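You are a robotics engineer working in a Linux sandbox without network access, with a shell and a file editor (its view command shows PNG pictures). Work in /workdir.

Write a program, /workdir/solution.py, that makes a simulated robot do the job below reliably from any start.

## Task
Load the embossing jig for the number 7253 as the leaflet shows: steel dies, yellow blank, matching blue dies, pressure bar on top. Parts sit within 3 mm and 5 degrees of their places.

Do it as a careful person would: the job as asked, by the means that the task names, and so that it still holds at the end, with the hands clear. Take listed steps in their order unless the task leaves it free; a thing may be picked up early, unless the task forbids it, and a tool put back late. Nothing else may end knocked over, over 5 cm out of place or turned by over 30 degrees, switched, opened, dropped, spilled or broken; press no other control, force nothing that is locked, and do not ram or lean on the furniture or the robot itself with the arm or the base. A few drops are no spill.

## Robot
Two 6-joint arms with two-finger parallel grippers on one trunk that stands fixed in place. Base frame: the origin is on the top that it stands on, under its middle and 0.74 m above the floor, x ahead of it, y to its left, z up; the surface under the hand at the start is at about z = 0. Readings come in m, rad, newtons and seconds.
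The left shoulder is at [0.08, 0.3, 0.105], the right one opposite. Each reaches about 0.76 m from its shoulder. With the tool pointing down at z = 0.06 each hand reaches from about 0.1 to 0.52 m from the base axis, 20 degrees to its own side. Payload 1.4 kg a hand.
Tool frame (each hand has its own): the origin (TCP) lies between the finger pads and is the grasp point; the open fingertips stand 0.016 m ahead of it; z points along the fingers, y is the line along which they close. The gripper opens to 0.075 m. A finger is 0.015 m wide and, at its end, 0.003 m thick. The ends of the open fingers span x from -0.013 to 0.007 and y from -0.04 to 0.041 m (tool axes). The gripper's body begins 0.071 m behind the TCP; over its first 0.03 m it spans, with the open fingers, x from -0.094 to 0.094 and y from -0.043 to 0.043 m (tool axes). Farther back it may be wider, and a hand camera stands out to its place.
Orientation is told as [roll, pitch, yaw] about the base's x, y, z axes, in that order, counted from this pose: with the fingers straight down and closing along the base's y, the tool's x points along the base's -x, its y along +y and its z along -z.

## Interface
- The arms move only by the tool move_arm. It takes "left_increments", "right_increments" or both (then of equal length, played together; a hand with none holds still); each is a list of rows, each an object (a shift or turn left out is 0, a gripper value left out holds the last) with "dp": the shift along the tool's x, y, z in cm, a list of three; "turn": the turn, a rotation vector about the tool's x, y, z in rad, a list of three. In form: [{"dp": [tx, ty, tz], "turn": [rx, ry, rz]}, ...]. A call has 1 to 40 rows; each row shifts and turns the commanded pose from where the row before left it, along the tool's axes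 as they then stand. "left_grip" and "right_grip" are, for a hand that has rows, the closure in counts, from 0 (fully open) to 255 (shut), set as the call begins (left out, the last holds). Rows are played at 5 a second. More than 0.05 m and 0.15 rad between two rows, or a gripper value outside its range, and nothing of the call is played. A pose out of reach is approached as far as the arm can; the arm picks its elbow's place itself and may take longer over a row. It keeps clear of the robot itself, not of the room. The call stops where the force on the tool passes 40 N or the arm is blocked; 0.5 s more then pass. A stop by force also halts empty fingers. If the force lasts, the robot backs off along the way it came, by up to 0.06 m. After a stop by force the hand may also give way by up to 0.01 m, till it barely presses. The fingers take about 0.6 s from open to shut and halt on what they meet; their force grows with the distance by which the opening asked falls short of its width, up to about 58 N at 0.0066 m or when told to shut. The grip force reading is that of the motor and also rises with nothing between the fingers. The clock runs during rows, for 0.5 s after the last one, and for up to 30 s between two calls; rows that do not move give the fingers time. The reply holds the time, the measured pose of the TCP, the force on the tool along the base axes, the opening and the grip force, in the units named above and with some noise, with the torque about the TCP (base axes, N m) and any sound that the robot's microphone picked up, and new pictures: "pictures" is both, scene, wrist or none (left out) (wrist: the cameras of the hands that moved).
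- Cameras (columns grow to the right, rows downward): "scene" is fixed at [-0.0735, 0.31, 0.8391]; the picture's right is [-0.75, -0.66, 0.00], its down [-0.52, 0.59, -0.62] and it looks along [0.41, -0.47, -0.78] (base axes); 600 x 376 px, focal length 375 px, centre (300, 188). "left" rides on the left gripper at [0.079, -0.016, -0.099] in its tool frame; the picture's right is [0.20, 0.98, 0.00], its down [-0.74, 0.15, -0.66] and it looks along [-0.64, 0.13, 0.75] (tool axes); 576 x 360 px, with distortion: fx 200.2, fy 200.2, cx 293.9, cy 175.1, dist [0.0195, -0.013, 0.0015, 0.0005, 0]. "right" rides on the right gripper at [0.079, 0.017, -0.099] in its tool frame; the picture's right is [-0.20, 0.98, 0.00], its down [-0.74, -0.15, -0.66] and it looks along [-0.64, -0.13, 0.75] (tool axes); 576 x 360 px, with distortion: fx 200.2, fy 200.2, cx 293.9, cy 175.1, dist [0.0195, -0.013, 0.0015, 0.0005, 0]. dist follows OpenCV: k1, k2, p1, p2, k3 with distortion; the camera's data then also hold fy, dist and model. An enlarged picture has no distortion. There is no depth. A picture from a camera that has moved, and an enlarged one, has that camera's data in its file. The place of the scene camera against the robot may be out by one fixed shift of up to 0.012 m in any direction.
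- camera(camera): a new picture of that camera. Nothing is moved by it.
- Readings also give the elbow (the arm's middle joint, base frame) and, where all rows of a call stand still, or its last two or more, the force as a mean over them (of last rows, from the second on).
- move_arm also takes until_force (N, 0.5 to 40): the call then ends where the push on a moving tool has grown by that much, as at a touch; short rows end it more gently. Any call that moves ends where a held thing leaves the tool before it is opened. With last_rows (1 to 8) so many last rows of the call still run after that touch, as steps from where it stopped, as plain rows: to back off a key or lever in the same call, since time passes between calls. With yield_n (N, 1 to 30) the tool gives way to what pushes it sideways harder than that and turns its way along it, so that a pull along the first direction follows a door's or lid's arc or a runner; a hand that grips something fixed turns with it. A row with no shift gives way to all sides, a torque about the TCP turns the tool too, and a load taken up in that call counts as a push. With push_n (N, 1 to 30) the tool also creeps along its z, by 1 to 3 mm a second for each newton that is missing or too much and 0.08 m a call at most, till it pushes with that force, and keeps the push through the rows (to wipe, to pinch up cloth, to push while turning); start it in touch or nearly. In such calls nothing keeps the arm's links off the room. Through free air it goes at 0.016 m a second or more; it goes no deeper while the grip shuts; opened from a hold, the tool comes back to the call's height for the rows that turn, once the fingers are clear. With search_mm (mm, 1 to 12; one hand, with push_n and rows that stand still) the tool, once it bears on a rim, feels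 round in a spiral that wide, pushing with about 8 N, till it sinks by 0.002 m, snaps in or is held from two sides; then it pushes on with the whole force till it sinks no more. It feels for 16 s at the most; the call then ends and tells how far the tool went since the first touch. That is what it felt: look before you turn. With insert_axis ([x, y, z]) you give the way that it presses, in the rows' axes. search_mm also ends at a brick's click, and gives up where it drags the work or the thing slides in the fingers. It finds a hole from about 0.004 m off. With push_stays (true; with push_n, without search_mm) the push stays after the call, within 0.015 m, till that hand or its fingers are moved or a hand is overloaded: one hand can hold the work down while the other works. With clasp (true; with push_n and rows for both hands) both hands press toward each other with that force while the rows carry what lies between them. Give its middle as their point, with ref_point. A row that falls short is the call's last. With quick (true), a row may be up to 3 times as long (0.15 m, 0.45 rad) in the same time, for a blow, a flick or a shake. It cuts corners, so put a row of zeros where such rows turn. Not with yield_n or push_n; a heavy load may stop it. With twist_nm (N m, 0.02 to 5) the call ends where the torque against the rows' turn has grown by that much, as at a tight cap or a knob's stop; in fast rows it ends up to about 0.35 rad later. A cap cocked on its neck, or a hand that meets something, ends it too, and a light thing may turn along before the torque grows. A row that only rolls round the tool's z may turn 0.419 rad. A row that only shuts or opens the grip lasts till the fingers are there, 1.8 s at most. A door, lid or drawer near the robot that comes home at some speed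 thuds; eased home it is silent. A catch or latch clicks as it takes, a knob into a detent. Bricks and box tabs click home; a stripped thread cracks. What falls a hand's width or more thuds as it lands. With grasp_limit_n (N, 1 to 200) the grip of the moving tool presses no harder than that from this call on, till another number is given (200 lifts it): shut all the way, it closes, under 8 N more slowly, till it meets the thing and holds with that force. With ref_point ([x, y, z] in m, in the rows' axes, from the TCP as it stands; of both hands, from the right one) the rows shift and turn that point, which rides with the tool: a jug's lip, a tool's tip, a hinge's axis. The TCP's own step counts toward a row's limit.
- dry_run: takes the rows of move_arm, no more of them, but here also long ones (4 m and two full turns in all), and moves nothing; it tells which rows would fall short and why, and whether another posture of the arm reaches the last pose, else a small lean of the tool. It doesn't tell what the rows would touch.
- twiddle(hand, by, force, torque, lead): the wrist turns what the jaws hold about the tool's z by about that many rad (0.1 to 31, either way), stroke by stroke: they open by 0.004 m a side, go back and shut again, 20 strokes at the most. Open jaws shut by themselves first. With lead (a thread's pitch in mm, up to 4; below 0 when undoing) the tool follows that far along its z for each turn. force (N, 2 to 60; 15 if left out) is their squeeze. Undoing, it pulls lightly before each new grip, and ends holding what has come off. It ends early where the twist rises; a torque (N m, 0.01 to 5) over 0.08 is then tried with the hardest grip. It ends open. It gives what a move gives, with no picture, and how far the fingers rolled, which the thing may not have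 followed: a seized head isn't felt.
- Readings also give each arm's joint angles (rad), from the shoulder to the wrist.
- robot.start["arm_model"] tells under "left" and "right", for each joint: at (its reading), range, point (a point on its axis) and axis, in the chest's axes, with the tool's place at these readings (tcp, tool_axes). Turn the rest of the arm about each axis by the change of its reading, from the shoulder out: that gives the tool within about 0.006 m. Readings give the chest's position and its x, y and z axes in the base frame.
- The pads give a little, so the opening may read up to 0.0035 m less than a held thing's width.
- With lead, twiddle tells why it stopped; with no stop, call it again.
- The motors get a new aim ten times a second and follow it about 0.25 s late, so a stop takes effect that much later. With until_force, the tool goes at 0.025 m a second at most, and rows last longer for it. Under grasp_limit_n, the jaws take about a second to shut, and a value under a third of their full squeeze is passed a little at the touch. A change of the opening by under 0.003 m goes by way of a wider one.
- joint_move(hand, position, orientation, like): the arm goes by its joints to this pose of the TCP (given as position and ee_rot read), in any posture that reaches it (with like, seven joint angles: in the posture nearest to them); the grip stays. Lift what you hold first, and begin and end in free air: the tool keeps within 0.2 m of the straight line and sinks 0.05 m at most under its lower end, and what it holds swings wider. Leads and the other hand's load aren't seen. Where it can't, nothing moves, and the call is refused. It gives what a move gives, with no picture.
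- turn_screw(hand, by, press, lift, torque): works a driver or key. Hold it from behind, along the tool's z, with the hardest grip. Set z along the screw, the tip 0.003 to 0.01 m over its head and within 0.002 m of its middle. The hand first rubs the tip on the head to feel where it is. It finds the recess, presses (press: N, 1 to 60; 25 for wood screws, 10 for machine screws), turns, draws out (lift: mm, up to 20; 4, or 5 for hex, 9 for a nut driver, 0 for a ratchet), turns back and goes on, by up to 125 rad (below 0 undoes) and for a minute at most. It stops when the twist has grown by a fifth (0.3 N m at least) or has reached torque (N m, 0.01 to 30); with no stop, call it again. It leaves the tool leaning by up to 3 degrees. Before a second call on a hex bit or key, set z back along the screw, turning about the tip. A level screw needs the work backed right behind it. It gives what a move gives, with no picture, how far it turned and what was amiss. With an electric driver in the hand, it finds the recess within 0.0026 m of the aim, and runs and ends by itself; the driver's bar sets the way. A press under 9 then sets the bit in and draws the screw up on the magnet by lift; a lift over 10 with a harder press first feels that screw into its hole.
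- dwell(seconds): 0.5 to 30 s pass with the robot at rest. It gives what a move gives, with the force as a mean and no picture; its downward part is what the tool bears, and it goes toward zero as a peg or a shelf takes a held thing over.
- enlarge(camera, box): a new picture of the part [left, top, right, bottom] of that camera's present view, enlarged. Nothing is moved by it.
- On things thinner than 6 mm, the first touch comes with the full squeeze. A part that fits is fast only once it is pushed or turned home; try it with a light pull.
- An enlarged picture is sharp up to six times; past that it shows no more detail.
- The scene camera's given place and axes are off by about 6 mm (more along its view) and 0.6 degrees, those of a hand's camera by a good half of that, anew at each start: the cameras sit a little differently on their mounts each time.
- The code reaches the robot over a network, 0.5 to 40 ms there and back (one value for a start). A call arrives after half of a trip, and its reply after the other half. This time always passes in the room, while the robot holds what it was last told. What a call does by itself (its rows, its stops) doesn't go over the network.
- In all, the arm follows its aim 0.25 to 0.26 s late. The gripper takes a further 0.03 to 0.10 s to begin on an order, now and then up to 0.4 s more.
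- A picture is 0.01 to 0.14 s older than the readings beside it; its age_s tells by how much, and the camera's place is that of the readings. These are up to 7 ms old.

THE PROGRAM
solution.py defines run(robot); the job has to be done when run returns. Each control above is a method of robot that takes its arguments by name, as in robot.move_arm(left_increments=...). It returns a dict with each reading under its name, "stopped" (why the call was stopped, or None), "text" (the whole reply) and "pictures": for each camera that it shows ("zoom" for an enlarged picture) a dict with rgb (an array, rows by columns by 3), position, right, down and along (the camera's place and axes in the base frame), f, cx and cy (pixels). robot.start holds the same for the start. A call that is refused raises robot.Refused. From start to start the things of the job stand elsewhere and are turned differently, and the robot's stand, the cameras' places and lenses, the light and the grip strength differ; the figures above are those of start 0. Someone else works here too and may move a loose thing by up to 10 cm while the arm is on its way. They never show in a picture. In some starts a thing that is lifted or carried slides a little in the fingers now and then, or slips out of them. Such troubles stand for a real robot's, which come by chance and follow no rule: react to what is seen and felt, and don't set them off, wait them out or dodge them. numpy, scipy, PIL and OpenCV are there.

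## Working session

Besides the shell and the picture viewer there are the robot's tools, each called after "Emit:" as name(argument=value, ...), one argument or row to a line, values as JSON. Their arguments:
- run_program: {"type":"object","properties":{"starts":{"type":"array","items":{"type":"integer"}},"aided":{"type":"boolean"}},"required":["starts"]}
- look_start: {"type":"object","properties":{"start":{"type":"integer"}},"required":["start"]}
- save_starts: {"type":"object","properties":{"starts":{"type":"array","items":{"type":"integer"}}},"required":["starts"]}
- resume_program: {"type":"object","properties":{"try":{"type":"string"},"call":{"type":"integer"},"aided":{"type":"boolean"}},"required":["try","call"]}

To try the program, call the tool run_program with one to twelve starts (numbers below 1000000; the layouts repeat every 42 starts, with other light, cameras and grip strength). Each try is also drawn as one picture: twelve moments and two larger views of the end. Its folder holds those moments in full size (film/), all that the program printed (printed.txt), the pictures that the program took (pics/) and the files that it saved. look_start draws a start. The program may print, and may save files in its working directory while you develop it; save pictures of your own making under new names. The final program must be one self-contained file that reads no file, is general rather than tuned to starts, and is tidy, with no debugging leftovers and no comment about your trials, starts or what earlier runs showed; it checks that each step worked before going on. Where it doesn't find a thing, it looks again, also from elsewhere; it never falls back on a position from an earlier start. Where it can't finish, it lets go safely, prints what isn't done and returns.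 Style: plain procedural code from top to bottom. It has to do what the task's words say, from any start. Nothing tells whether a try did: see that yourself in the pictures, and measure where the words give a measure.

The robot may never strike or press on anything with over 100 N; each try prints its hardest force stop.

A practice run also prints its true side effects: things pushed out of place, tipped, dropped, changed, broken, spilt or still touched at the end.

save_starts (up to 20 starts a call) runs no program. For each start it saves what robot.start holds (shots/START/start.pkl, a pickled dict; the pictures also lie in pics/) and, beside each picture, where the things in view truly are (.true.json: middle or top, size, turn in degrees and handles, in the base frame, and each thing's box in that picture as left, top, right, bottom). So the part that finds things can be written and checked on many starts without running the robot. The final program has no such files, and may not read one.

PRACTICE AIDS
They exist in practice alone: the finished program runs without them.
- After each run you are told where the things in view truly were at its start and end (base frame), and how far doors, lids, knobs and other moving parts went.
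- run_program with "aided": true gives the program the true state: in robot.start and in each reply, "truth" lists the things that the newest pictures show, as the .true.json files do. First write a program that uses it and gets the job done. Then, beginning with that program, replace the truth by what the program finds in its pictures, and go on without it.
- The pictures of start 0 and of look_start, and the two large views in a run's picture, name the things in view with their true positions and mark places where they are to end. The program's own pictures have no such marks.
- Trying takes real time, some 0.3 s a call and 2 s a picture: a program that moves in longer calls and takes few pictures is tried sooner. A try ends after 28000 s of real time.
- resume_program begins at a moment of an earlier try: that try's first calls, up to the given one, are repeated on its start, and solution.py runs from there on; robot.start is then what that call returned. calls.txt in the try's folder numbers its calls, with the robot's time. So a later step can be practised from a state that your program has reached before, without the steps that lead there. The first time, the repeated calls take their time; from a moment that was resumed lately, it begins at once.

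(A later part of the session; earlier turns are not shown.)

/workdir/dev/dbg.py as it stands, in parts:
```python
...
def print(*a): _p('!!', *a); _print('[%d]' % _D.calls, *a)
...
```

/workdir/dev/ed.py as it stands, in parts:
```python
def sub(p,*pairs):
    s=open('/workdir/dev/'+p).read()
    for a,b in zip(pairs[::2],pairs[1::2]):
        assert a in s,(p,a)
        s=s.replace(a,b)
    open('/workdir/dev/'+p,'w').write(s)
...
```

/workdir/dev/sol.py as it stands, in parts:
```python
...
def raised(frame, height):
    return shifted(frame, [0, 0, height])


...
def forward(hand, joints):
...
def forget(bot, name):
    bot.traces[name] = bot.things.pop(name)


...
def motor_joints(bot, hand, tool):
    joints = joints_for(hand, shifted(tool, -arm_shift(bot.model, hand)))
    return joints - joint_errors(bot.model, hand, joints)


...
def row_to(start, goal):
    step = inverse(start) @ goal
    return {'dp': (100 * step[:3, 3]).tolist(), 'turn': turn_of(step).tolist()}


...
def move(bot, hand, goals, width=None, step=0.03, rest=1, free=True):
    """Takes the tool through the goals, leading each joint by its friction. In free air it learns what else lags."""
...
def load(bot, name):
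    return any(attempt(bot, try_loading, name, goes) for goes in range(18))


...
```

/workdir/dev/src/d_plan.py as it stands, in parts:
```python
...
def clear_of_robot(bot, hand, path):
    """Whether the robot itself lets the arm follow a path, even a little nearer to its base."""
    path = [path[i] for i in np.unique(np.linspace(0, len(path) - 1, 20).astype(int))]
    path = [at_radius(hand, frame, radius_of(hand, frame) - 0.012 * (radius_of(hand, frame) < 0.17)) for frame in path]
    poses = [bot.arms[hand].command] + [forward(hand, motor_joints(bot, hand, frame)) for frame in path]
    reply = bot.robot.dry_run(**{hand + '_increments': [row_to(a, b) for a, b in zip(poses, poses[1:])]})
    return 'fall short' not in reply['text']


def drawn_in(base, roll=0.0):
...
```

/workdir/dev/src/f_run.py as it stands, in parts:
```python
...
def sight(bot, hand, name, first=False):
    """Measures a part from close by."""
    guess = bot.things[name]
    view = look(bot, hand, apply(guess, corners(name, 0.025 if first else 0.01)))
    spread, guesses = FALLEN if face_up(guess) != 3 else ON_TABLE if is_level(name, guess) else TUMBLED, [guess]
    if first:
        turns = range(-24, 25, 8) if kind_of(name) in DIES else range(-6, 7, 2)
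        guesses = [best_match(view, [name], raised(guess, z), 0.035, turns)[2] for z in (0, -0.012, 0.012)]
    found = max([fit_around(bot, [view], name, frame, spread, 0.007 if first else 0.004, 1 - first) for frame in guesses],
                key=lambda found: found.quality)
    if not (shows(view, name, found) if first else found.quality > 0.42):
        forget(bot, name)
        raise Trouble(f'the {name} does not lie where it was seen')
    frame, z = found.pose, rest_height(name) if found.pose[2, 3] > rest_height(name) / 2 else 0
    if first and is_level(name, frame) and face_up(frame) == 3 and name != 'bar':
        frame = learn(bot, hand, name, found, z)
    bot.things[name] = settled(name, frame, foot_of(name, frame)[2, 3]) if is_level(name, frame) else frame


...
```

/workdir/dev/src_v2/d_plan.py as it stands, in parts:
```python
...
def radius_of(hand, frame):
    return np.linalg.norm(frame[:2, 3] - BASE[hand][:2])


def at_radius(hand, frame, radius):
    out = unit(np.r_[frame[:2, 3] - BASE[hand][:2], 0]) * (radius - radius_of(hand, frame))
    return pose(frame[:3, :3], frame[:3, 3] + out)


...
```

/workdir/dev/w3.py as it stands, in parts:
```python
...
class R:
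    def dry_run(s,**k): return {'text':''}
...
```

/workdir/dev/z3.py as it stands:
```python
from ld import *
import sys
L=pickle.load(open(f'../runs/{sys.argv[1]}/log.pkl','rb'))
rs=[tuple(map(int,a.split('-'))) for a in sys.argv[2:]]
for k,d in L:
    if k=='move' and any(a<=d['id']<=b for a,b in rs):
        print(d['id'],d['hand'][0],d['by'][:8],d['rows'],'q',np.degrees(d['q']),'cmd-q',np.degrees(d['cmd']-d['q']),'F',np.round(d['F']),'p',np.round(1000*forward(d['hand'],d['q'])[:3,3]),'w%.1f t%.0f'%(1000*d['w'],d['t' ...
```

```bash
cd /workdir/dev; cat ../runs/027_start21/dbg.txt | cut -c1-190 | head -50; python z3.py 027_start21 120-145 | cut -c1-150
```

```text
[119    0] === LOAD steel 7 call 119
[119    1] PUSH steel 7 left z-axis [ 71.8 -13.8 -68.2] x [-23.5 -97.1  -5.2] n 10 shift [ 0.8 60.   0. ] at [739.  206.5   0. ] r[-0.  0.] y89.3
[123   15]  sight [732.9 206.3  -0.7] r[-0. -0.] y89.1 TRUE[739 216 z0 y90 t0] tool [25.5 -0.8 75.6] q0.91
[139   42] !! The left arm has not got to its goal.
[143   49]  NEAR left steel 7 [732.9 267.2   0.1] r[ 0.  -1.2] y87.7 tilt 1 TRUE[737 273 z0 y88 t0] q0.91
[144   50] GRASP steel 7 left cost 12.1 span 32 z-axis [ -7.5 -69.5 -71.5] at [732.9 267.2   0.1] r[ 0.  -1.2] y87.7
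[144   50] PUSH steel 7 left z-axis [ 74.8  -7.2 -66. ] x [-14.2 -98.8  -5.3] n 10 shift [-27.9  53.1  -0.6] at [732.9 267.2   0.1] r[ 0.  -1.2] y87.7
[146   53]  sight [730.7 266.6  -0.2] r[-0.  0.] y87.7 TRUE[737 273 z0 y88 t0] tool [22.1  9.  69.7] q0.94
[165   88] !! The left arm has not got to its goal.
[169   94]  NEAR left steel 7 [714.  320.8  -1.5] r[ 0.1 -0.8] y91.6 tilt 1 TRUE[718 327 z0 y92 t0] q0.92
[170   95] GRASP steel 7 left cost 6.5 span 32 z-axis [ -0.  -69.5 -71.9] at [714.  320.8  -1.5] r[ 0.1 -0.8] y91.6
[170   96] PUSH steel 7 left z-axis [ 66.7  -1.1 -74.5] x [ -7.  -99.6  -4.7] n 10 shift [-31.4  51.1  -0.4] at [714.  320.8  -1.5] r[ 0.1 -0.8] y91.6
[172   99]  sight [713.4 320.5  -1.3] r[0. 0.] y91.5 TRUE[718 327 z0 y92 t0] tool [23.2  7.6 78.9] q0.91
[188  128] !! The left arm has not got to its goal.
[192  135]  NEAR left steel 7 [692.4 372.5  -1.3] r[ 0.1 -0.8] y99.2 tilt 1 TRUE[695 379 z0 y100 t0] q0.91
[193  136] GRASP steel 7 left cost 5.4 span 32 z-axis [ -0.  -64.3 -76.6] at [692.4 372.5  -1.3] r[ 0.1 -0.8] y99.2
[193  136] PUSH steel 7 left z-axis [ 61.3  10.2 -78.4] x [ 10.9 -99.3  -4.4] n 10 shift [-21.3 -56.1  -0.4] at [692.4 372.5  -1.3] r[ 0.1 -0.8] y99.2
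[195  139]  sight [690.6 371.9  -0.1] r[-0.  0.] y99.3 TRUE[695 379 z0 y100 t0] tool [21.9  8.5 64.3] q0.86
[218  179]  NEAR left steel 7 [680.1 316.8   0.3] r[-0.2 -0.9] y91.7 tilt 1 TRUE[685 326 z0 y93 t0] q0.91
[219  180] GRASP steel 7 left cost 5.4 span 32 z-axis [ -0.  -64.3 -76.6] at [680.1 316.8   0.3] r[-0.2 -0.9] y91.7
[221  186]  sight [680.2 318.1  -1. ] r[0. 0.] y91.6 TRUE[685 326 z0 y93 t0] tool [-5.1  7.8 61. ] q0.90
[227  190]  sight [681.3 321.3  -0.8] r[0. 0.] y91.8 TRUE[685 326 z0 y93 t0] tool [-2.9 10.4 30.4] q0.67
[231  194]  sight [679.5 320.8  -1.1] r[0. 0.] y92.2 TRUE[685 326 z0 y93 t0] tool [ 1.   5.2 18.4] q0.73
[233  197]  sight [676.2 319.9   0.2] r[0. 0.] y92.1 TRUE[685 326 z0 y93 t0] tool [ 1.4  2.1 14.2] q0.68
[235  198]  sight [676.2 318.5   0.8] r[0. 0.] y92.0 TRUE[685 326 z0 y93 t0] tool [ 1.4  5.6 14.3] q0.69
[238  205]  held [ 4.8 -0.4 14.4] n [-63.  -0. -77.] True w31.5
[241  214]  held [ 0.8  0.4 19.6] n [-63.  -0. -78.] True w31.5
[251  230]  aside
[252  230] GRASP steel 7 left cost 0.0 span 32 z-axis [   0.    0. -100.] at [531.3 387.5   0. ] r[ 0. -0.] y30.0
[254  237]  sight [531.2 388.7  -0. ] r[ 0. -0.] y29.6 TRUE[535 397 z0 y30 t0] tool [ 1.6 -3.6 66.5] q0.93
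[260  244]  sight [530.9 388.5   1. ] r[ 0. -0.] y29.7 TRUE[535 397 z0 y30 t0] tool [ 0.2 -2.3 34.2] q0.81
[264  248]  sight [530.3 388.9   0. ] r[ 0. -0.] y29.7 TRUE[535 397 z0 y30 t0] tool [-0.3 -2.4 20.2] q0.84
[267  255]  held [-2.1  0.2 19.5] n [   0.   -0. -100.] True w31.5
[270  268]  both z [65.6 65.5] rel [-30.6   4.3  49.5] r[0.  1.4] y0.1 q 0.92 0.86 Fz 3 in [-2.3  0.3 19.8] TRUE[422 254 z70 y-152 t1]
[274  276]  both z [52.  51.9] rel [ 0.3  1.6 36. ] r[ 0.1 -0.5] y-0.1 q 0.91 0.85 Fz -1 in [-2.5  0.3 20.1] TRUE[394 242 z57 y-152 t1]
[280  286]  both z [39.1 38.7] rel [-0.3  0.4 22.9] r[0.4 0.4] y0.1 q 0.89 0.99 Fz -2 in [-2.4  0.3 20. ] TRUE[394 243 z44 y-152 t0]
[286  296]  both z [16.  15.8] rel [-0.5  0.5 -0.1] r[0.2 0.3] y0.2 q 0.90 0.96 Fz 0 in [-2.5  0.3 20.1] TRUE[394 243 z21 y-152 t0]
[291  304] SEATED steel 7 [-0.4  0.4 -0.2] r[ 0.4 -0.3] y-0.1 q0.96 jig [320.8 205.5   5.7] r[0.2 0.4] y-152.8 TRUE[327 209 z0 y-152 t0]
[291  304] end
120 r swing_to 15 q [-62.5 -25.8 100.   83.2   0.5  -0.3] cmd-q [-0.8 -0.5  0.8 -0.1 -0.2  0.8] F [ 1. -1.  1.] p [ 143. -455.  228.] w74.8 t205
122 l travel 41 q [ 0.1 66.3 29.8 36.3 -7.4 74. ] cmd-q [-0.1  0.2  0.6 -0.4 -0.6  0.4] F [ 1. -1.  1.] p [736. 238.  78.] w0.1 t214
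124 l push 10 q [-5.6 65.1 40.7 27.3 -4.5 78.4] cmd-q [-0.3  0.5  0.2 -0.2  0.6  0.4] F [ 2. -0.  1.] p [729. 178.  39.] w0.1 t217
125 l lower 2 q [-5.9 65.1 41.6 26.2 -3.8 78.6] cmd-q [-0.3  0.1  0.9 -1.   0.4  0.4] F [1. 0. 1.] p [730. 177.  36.] w0.1 t218
126 l lower 2 q [-5.9 65.1 44.  23.5 -3.8 78.6] cmd-q [-0.2  0.7 -0.4  0.3  0.4  0.4] F [ 1.  0. -0.] p [730. 177.  26.] w0.1 t219
127 l lower 2 q [-6.  65.3 43.  24.2 -3.6 78.7] cmd-q [-0.1  0.7 -0.4 -0.2  0.2  0.3] F [-3.  0.  0.] p [731. 176.  28.] w0.1 t220
128 l lower 2 q [-5.9 65.4 44.5 22.6 -3.6 78.7] cmd-q [-0.1  0.8 -0.  -0.1 -0.2  0.3] F [-2.  0.  1.] p [731. 177.  21.] w0.1 t221
129 l push 4 q [-5.4 65.3 44.7 22.5 -3.8 78.8] cmd-q [ 0.2 -0.3  0.8 -0.5 -0.1  0. ] F [-1. -0. -1.] p [731. 182.  22.] w0.1 t222
130 l push 5 q [-5.  64.9 46.2 20.8 -4.6 78.7] cmd-q [ 0.6 -0.6  0.8  0.5  0.7 -0.2] F [ 4. -1.  1.] p [732. 185.  20.] w0.1 t224
131 l push 7 q [-4.3 64.2 47.4 20.3 -4.6 78.7] cmd-q [ 0.9 -0.5  0.6  1.6  1.4 -0.2] F [ 1. -2.  1.] p [731. 193.  21.] w0.1 t226
132 l push 7 q [-3.4 63.7 47.9 20.4 -4.3 78.6] cmd-q [ 1.  -0.5  0.7  1.7  1.7 -0.1] F [-1. -1.  1.] p [732. 204.  23.] w0.1 t228
133 l push 6 q [-2.6 63.  48.8 20.3 -4.  78.8] cmd-q [ 1.  -0.2  0.7  1.9  1.8 -0.3] F [-0. -1.  1.] p [732. 215.  24.] w0.1 t229
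134 l push 5 q [-1.8 62.9 49.1 20.1 -4.2 78.7] cmd-q [ 0.9 -0.   1.   1.9  2.1 -0.4] F [ 4. -3.  1.] p [733. 224.  25.] w0.1 t231
135 l push 5 q [-1.1 62.5 49.9 19.4 -4.2 78.7] cmd-q [ 0.9  0.1  0.9  2.2  2.2 -0.4] F [ 1. -2.  1.] p [733. 232.  25.] w0.1 t232
136 l push 5 q [-0.6 62.4 50.1 19.5 -4.1 78.6] cmd-q [ 1.   0.3  1.3  2.5  2.4 -0.4] F [ 2. -1.  2.] p [733. 238.  25.] w0.1 t234
137 l push 5 q [-0.  61.8 51.3 18.7 -4.  78.6] cmd-q [ 1.2  0.6  0.7  3.2  2.5 -0.5] F [ 1. -2.  1.] p [732. 245.  24.] w0.1 t235
138 l push 4 q [-0.1 62.  50.6 19.8 -3.3 78.6] cmd-q [ 0.6  1.9 -0.2  2.3  1.8 -0.5] F [-4. -1.  2.] p [732. 246.  24.] w0.1 t237
139 l lift 11 q [ 0.5 61.8 40.3 34.4 -1.6 78.4] cmd-q [ 0.1 -0.  -0.6  0.1  0.4 -0.2] F [-6. -1. -1.] p [723. 258.  57.] w0.1 t239
140 l lift 11 q [ 0.5 61.2 28.8 46.7 -1.4 78.2] cmd-q [ 0.1 -1.5  0.5  0.1 -0.3 -0. ] F [-0. -1. -1.] p [714. 259. 111.] w0.1 t242
145 l travel 9 q [ 5.2 57.3 49.2 24.9 -7.8 75.1] cmd-q [ 0.1 -0.4  0.2 -0.1 -0.7 -0.2] F [4. 0. 1.] p [725. 295.  73.] w0.1 t246
```

```bash
cd /workdir/dev; python - <<'E'
from ld import *
L=pickle.load(open('../runs/027_start21/log.pkl','rb')); last=None
for k,d in L:
    if k=='view' and d['truth']:
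        t=d['truth']; t=t['things'] if isinstance(t,dict) else t
        c=[(np.round(np.array(x['centre'][:2])*1000),x['yaw']) for x in t if x['name']=='steel die' and x['centre'][0]>0.6]
        if str(c)!=last: print(d['id'],c)
        last=str(c)
E
python z3.py 027_start21 173-220 | cut -c1-150
```

```text
123 [(array([739., 216.]), 90.0), (array([686., 456.]), 116.0)]
141 [(array([737., 273.]), 88.0), (array([686., 456.]), 116.0)]
167 [(array([718., 327.]), 92.0), (array([686., 456.]), 116.0)]
190 [(array([695., 379.]), 100.0), (array([686., 456.]), 116.0)]
195 [(array([695., 379.]), 100.0), (array([669., 508.]), 106.0)]
216 [(array([685., 326.]), 93.0), (array([669., 508.]), 106.0)]
238 [(array([672., 327.]), 92.0), (array([669., 508.]), 106.0)]
241 [(array([669., 508.]), 106.0)]
173 l push 10 q [ 4.4 67.3 30.9 39.3 -3.8 77.5] cmd-q [-0.5  1.3  1.3 -0.7 -0.2  0.8] F [-5.  0.  0.] p [730. 298.  50.] w0.1 t282
174 l lower 2 q [ 4.1 66.9 34.3 37.7 -3.6 78.4] cmd-q [-0.5  0.5  0.5 -0.5 -0.3  0.6] F [ 5.  1. -1.] p [726. 295.  36.] w0.1 t283
175 l lower 2 q [ 4.1 66.6 36.9 34.8 -3.5 78.3] cmd-q [-0.4  0.6  0.4 -0.7 -0.5  0.5] F [-3.  0. -1.] p [728. 294.  28.] w0.1 t284
176 l lower 2 q [ 4.1 66.5 37.  34.4 -3.5 78.3] cmd-q [-0.4  0.9  1.  -1.3 -0.6  0.6] F [ 0.  0. -0.] p [729. 294.  30.] w0.1 t285
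177 l lower 2 q [ 4.1 66.5 38.8 32.  -3.6 78.3] cmd-q [-0.4  1.6  0.3 -0.4 -0.7  0.6] F [2. 1. 0.] p [731. 294.  23.] w0.1 t286
178 l push 4 q [ 4.4 65.2 41.9 30.  -3.7 78.3] cmd-q [ 0.   0.2  0.9  0.  -0.6  0.6] F [ 4. -0.  0.] p [729. 297.  21.] w0.1 t287
179 l push 6 q [ 5.  63.  45.7 28.4 -4.3 78.4] cmd-q [0.3 0.3 0.9 0.4 0.2 0.4] F [ 0. -1. -1.] p [723. 302.  23.] w0.1 t289
180 l push 6 q [ 5.8 61.1 48.8 27.2 -4.  78.4] cmd-q [0.3 0.5 0.9 0.5 0.5 0.1] F [ 5. -0. -0.] p [719. 312.  26.] w0.1 t291
181 l push 5 q [ 6.4 60.  51.  26.2 -4.1 78.3] cmd-q [0.5 0.4 1.5 0.4 0.8 0.1] F [ 4. -1.  0.] p [715. 318.  26.] w0.1 t292
182 l push 6 q [ 7.1 58.1 54.8 24.1 -4.2 78.2] cmd-q [0.5 1.  0.8 1.3 1.1 0.1] F [ 1. -1.  1.] p [710. 326.  26.] w0.1 t294
183 l push 5 q [ 7.8 57.5 55.7 23.9 -4.2 78.2] cmd-q [0.5 0.6 1.8 0.9 1.5 0. ] F [ 4. -2.  2.] p [708. 333.  26.] w0.1 t295
184 l push 5 q [ 8.5 55.9 58.6 22.6 -3.7 78.2] cmd-q [0.5 0.9 1.6 1.2 1.2 0. ] F [ 4. -1.  1.] p [702. 341.  25.] w0.1 t297
185 l push 5 q [ 9.2 54.9 60.8 21.6 -3.9 78.1] cmd-q [0.5 1.1 1.7 1.3 1.2 0. ] F [ 4. -2.  1.] p [698. 348.  25.] w0.1 t298
186 l push 5 q [ 9.7 53.7 63.2 20.1 -4.  78.3] cmd-q [ 0.6  1.4  1.2  2.1  1.6 -0.1] F [ 4. -1.  2.] p [694. 353.  25.] w0.1 t300
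187 l push 4 q [ 9.6 54.2 61.7 22.1 -3.8 78.1] cmd-q [-0.   3.1 -0.4  1.9  1.5 -0.1] F [-4. -2.  2.] p [693. 353.  24.] w0.1 t301
188 l lift 11 q [ 9.8 53.5 52.4 35.7 -2.2 78.2] cmd-q [-0.   0.2 -0.3  0.2 -0.1 -0.1] F [-1. -1. -2.] p [685. 357.  60.] w0.1 t304
189 l lift 11 q [ 9.7 54.3 34.  51.5 -1.9 77.9] cmd-q [-0.   1.6  0.6 -0.2 -0.2  0.1] F [-2. -0. -0.] p [684. 358. 138.] w0.1 t307
194 l travel 10 q [13.5 53.5 50.7 37.5 -2.6 78.7] cmd-q [-0.   0.4  0.7 -0.5 -0.5  0.6] F [4. 0. 0.] p [680. 397.  68.] w0.1 t310
196 l push 5 q [14.7 61.9 38.1 40.6 -3.3 78.4] cmd-q [-0.1  1.4  1.1 -1.  -0.6 -0. ] F [-4. -1. -1.] p [701. 413.  57.] w0.1 t312
197 l lower 2 q [14.6 61.9 39.2 40.3 -3.4 78.4] cmd-q [-0.2  1.7  0.8 -0.4 -0.6 -0.2] F [ 1. -0.  1.] p [699. 412.  50.] w0.1 t313
198 l lower 2 q [14.5 61.8 39.7 39.3 -3.3 78.3] cmd-q [-0.1  1.8  0.9 -0.7 -0.7 -0.3] F [ 1. -0.  1.] p [700. 412.  50.] w0.1 t314
199 l lower 2 q [14.5 62.  40.4 38.7 -3.3 78.2] cmd-q [-0.1  1.9  1.1 -1.  -0.8 -0.3] F [1. 0. 2.] p [700. 412.  45.] w0.1 t315
200 l lower 2 q [14.6 62.1 41.7 37.2 -3.4 78.2] cmd-q [-0.1  1.8  0.9 -0.7 -0.9 -0.3] F [2. 0. 0.] p [700. 412.  38.] w0.1 t316
201 l lower 2 q [14.6 62.2 42.  37.  -3.7 77.8] cmd-q [-0.2  1.8  1.5 -1.3 -0.6 -0. ] F [-0. -0.  1.] p [700. 411.  36.] w0.1 t317
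202 l lower 2 q [14.6 62.3 43.4 35.5 -3.6 77.9] cmd-q [-0.2  1.8  1.4 -1.2 -0.2  0.5] F [ 0. -0.  2.] p [700. 411.  29.] w0.1 t318
203 l lower 2 q [14.6 62.6 45.2 33.7 -3.7 78.1] cmd-q [-0.3  1.6  0.4 -0.4 -0.1  0.5] F [-3. -0.  0.] p [699. 411.  17.] w0.1 t318
204 l push 5 q [14.2 61.7 46.8 33.1 -3.5 78.2] cmd-q [-0.5 -0.1  1.4 -1.  -0.1  0.4] F [3. 2. 1.] p [698. 406.  18.] w0.1 t320
205 l push 5 q [13.4 59.5 50.3 31.3 -3.3 78.1] cmd-q [-0.5 -0.   1.1 -0.7 -0.3  0.3] F [ 3.  1. -0.] p [695. 398.  21.] w0.1 t321
206 l push 5 q [13.2 58.  52.9 29.8 -3.1 78.1] cmd-q [-0.8  0.   1.  -0.3 -0.9  0.2] F [ 3.  2. -0.] p [693. 395.  23.] w0.1 t323
207 l push 6 q [12.3 56.7 55.  29.1 -3.  78.1] cmd-q [-0.8  0.1  1.1 -0.3 -1.3  0. ] F [ 3.  1. -1.] p [690. 384.  25.] w0.1 t325
208 l push 5 q [11.7 55.4 57.4 27.6 -3.2 78. ] cmd-q [-0.8  0.4  1.   0.2 -1.5  0. ] F [3. 2. 1.] p [688. 377.  26.] w0.1 t326
209 l push 5 q [11.2 54.5 58.9 27.2 -3.7 77.9] cmd-q [-0.9  0.4  1.4  0.1 -1.3  0.1] F [3. 2. 1.] p [686. 369.  27.] w0.1 t328
210 l push 5 q [10.4 53.3 61.3 25.9 -3.6 77.9] cmd-q [-0.9  0.6  1.2  0.5 -1.2  0.1] F [3. 3. 2.] p [682. 360.  26.] w0.1 t329
211 l push 5 q [ 9.9 52.6 62.7 25.2 -3.6 77.9] cmd-q [-1.1  0.6  1.6  0.7 -1.2  0.2] F [2. 3. 0.] p [681. 354.  26.] w0.1 t331
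212 l push 5 q [ 9.2 51.3 65.3 23.8 -3.6 78.1] cmd-q [-1.1  1.   1.   1.5 -1.3 -0. ] F [4. 2. 1.] p [677. 346.  26.] w0.1 t332
213 l push 4 q [ 9.3 52.  63.1 26.7 -4.  77.9] cmd-q [-0.5  2.3  0.2  0.3 -1.   0. ] F [-3. -0. -0.] p [675. 346.  26.] w0.1 t334
214 l lift 11 q [ 9.1 51.2 52.9 39.7 -4.4 77.8] cmd-q [-0.4 -0.   0.4 -0.3 -0.6  0.1] F [-1. -0. -2.] p [671. 342.  72.] w0.1 t336
215 l push 5 q [ 9.1 51.2 52.7 39.9 -4.4 77.8] cmd-q [-0.4 -0.   0.6 -0.4 -0.6  0.1] F [ 2. -0. -0.] p [671. 342.  73.] w74.9 t338
220 l travel 21 q [ 2.  56.  43.1 39.3 -1.1 -3.8] cmd-q [-0.4  1.5  0.6 -0.7 -0.3 -0.2] F [-4.  0. -1.] p [677. 321.  65.] w51.7 t344
```

```bash
cd /workdir/dev; python - <<'E'
from ed import *
sub('src/f_run.py','''    forget(bot, name)
    for tool in stroke[1:] + [stroke[-2]]:
        move(bot, hand, [tool], step=0.003)
    lift''','''    forget(bot, name)
    trim = bot.arms[hand].trim
    for tool in stroke[1:]:
        move(bot, hand, [raised(tool, -0.003)], step=0.003)
    bot.arms[hand].trim = trim
    move(bot, hand, [stroke[-2]], step=0.003)
    lift''')
sub('src/d_plan.py','''    path = [at_radius(hand, frame, radius_of(hand, frame) - 0.012 * (radius_of(hand, frame) < 0.17)) for frame in path]
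    poses = [bot.arms[hand].command] + [forward(hand, motor_joints(bot, hand, frame)) for frame in path]
    reply = bot.robot.dry_run(**{hand + '_increments': [row_to(a, b) for a, b in zip(poses, poses[1:])]})
    return 'fall short' not in reply['text']
''','''    path = [at_radius(hand, frame, radius_of(hand, frame) - 0.012 * (radius_of(hand, frame) < 0.17))
            for frame in path if radius_of(hand, frame) < 0.5]
    poses = [bot.arms[hand].command] + [forward(hand, motor_joints(bot, hand, frame)) for frame in path]
    rows = [row_to(a, b) for a, b in zip(poses, poses[1:])]
    return not rows or 'fall short' not in bot.robot.dry_run(**{hand + '_increments': rows})['text']
''')
E
echo "VERBOSE=1; STOP=None; BUDGET=1600" > opt.py; ./build.sh dbg.py opt.py
```

```text
(no output)
```

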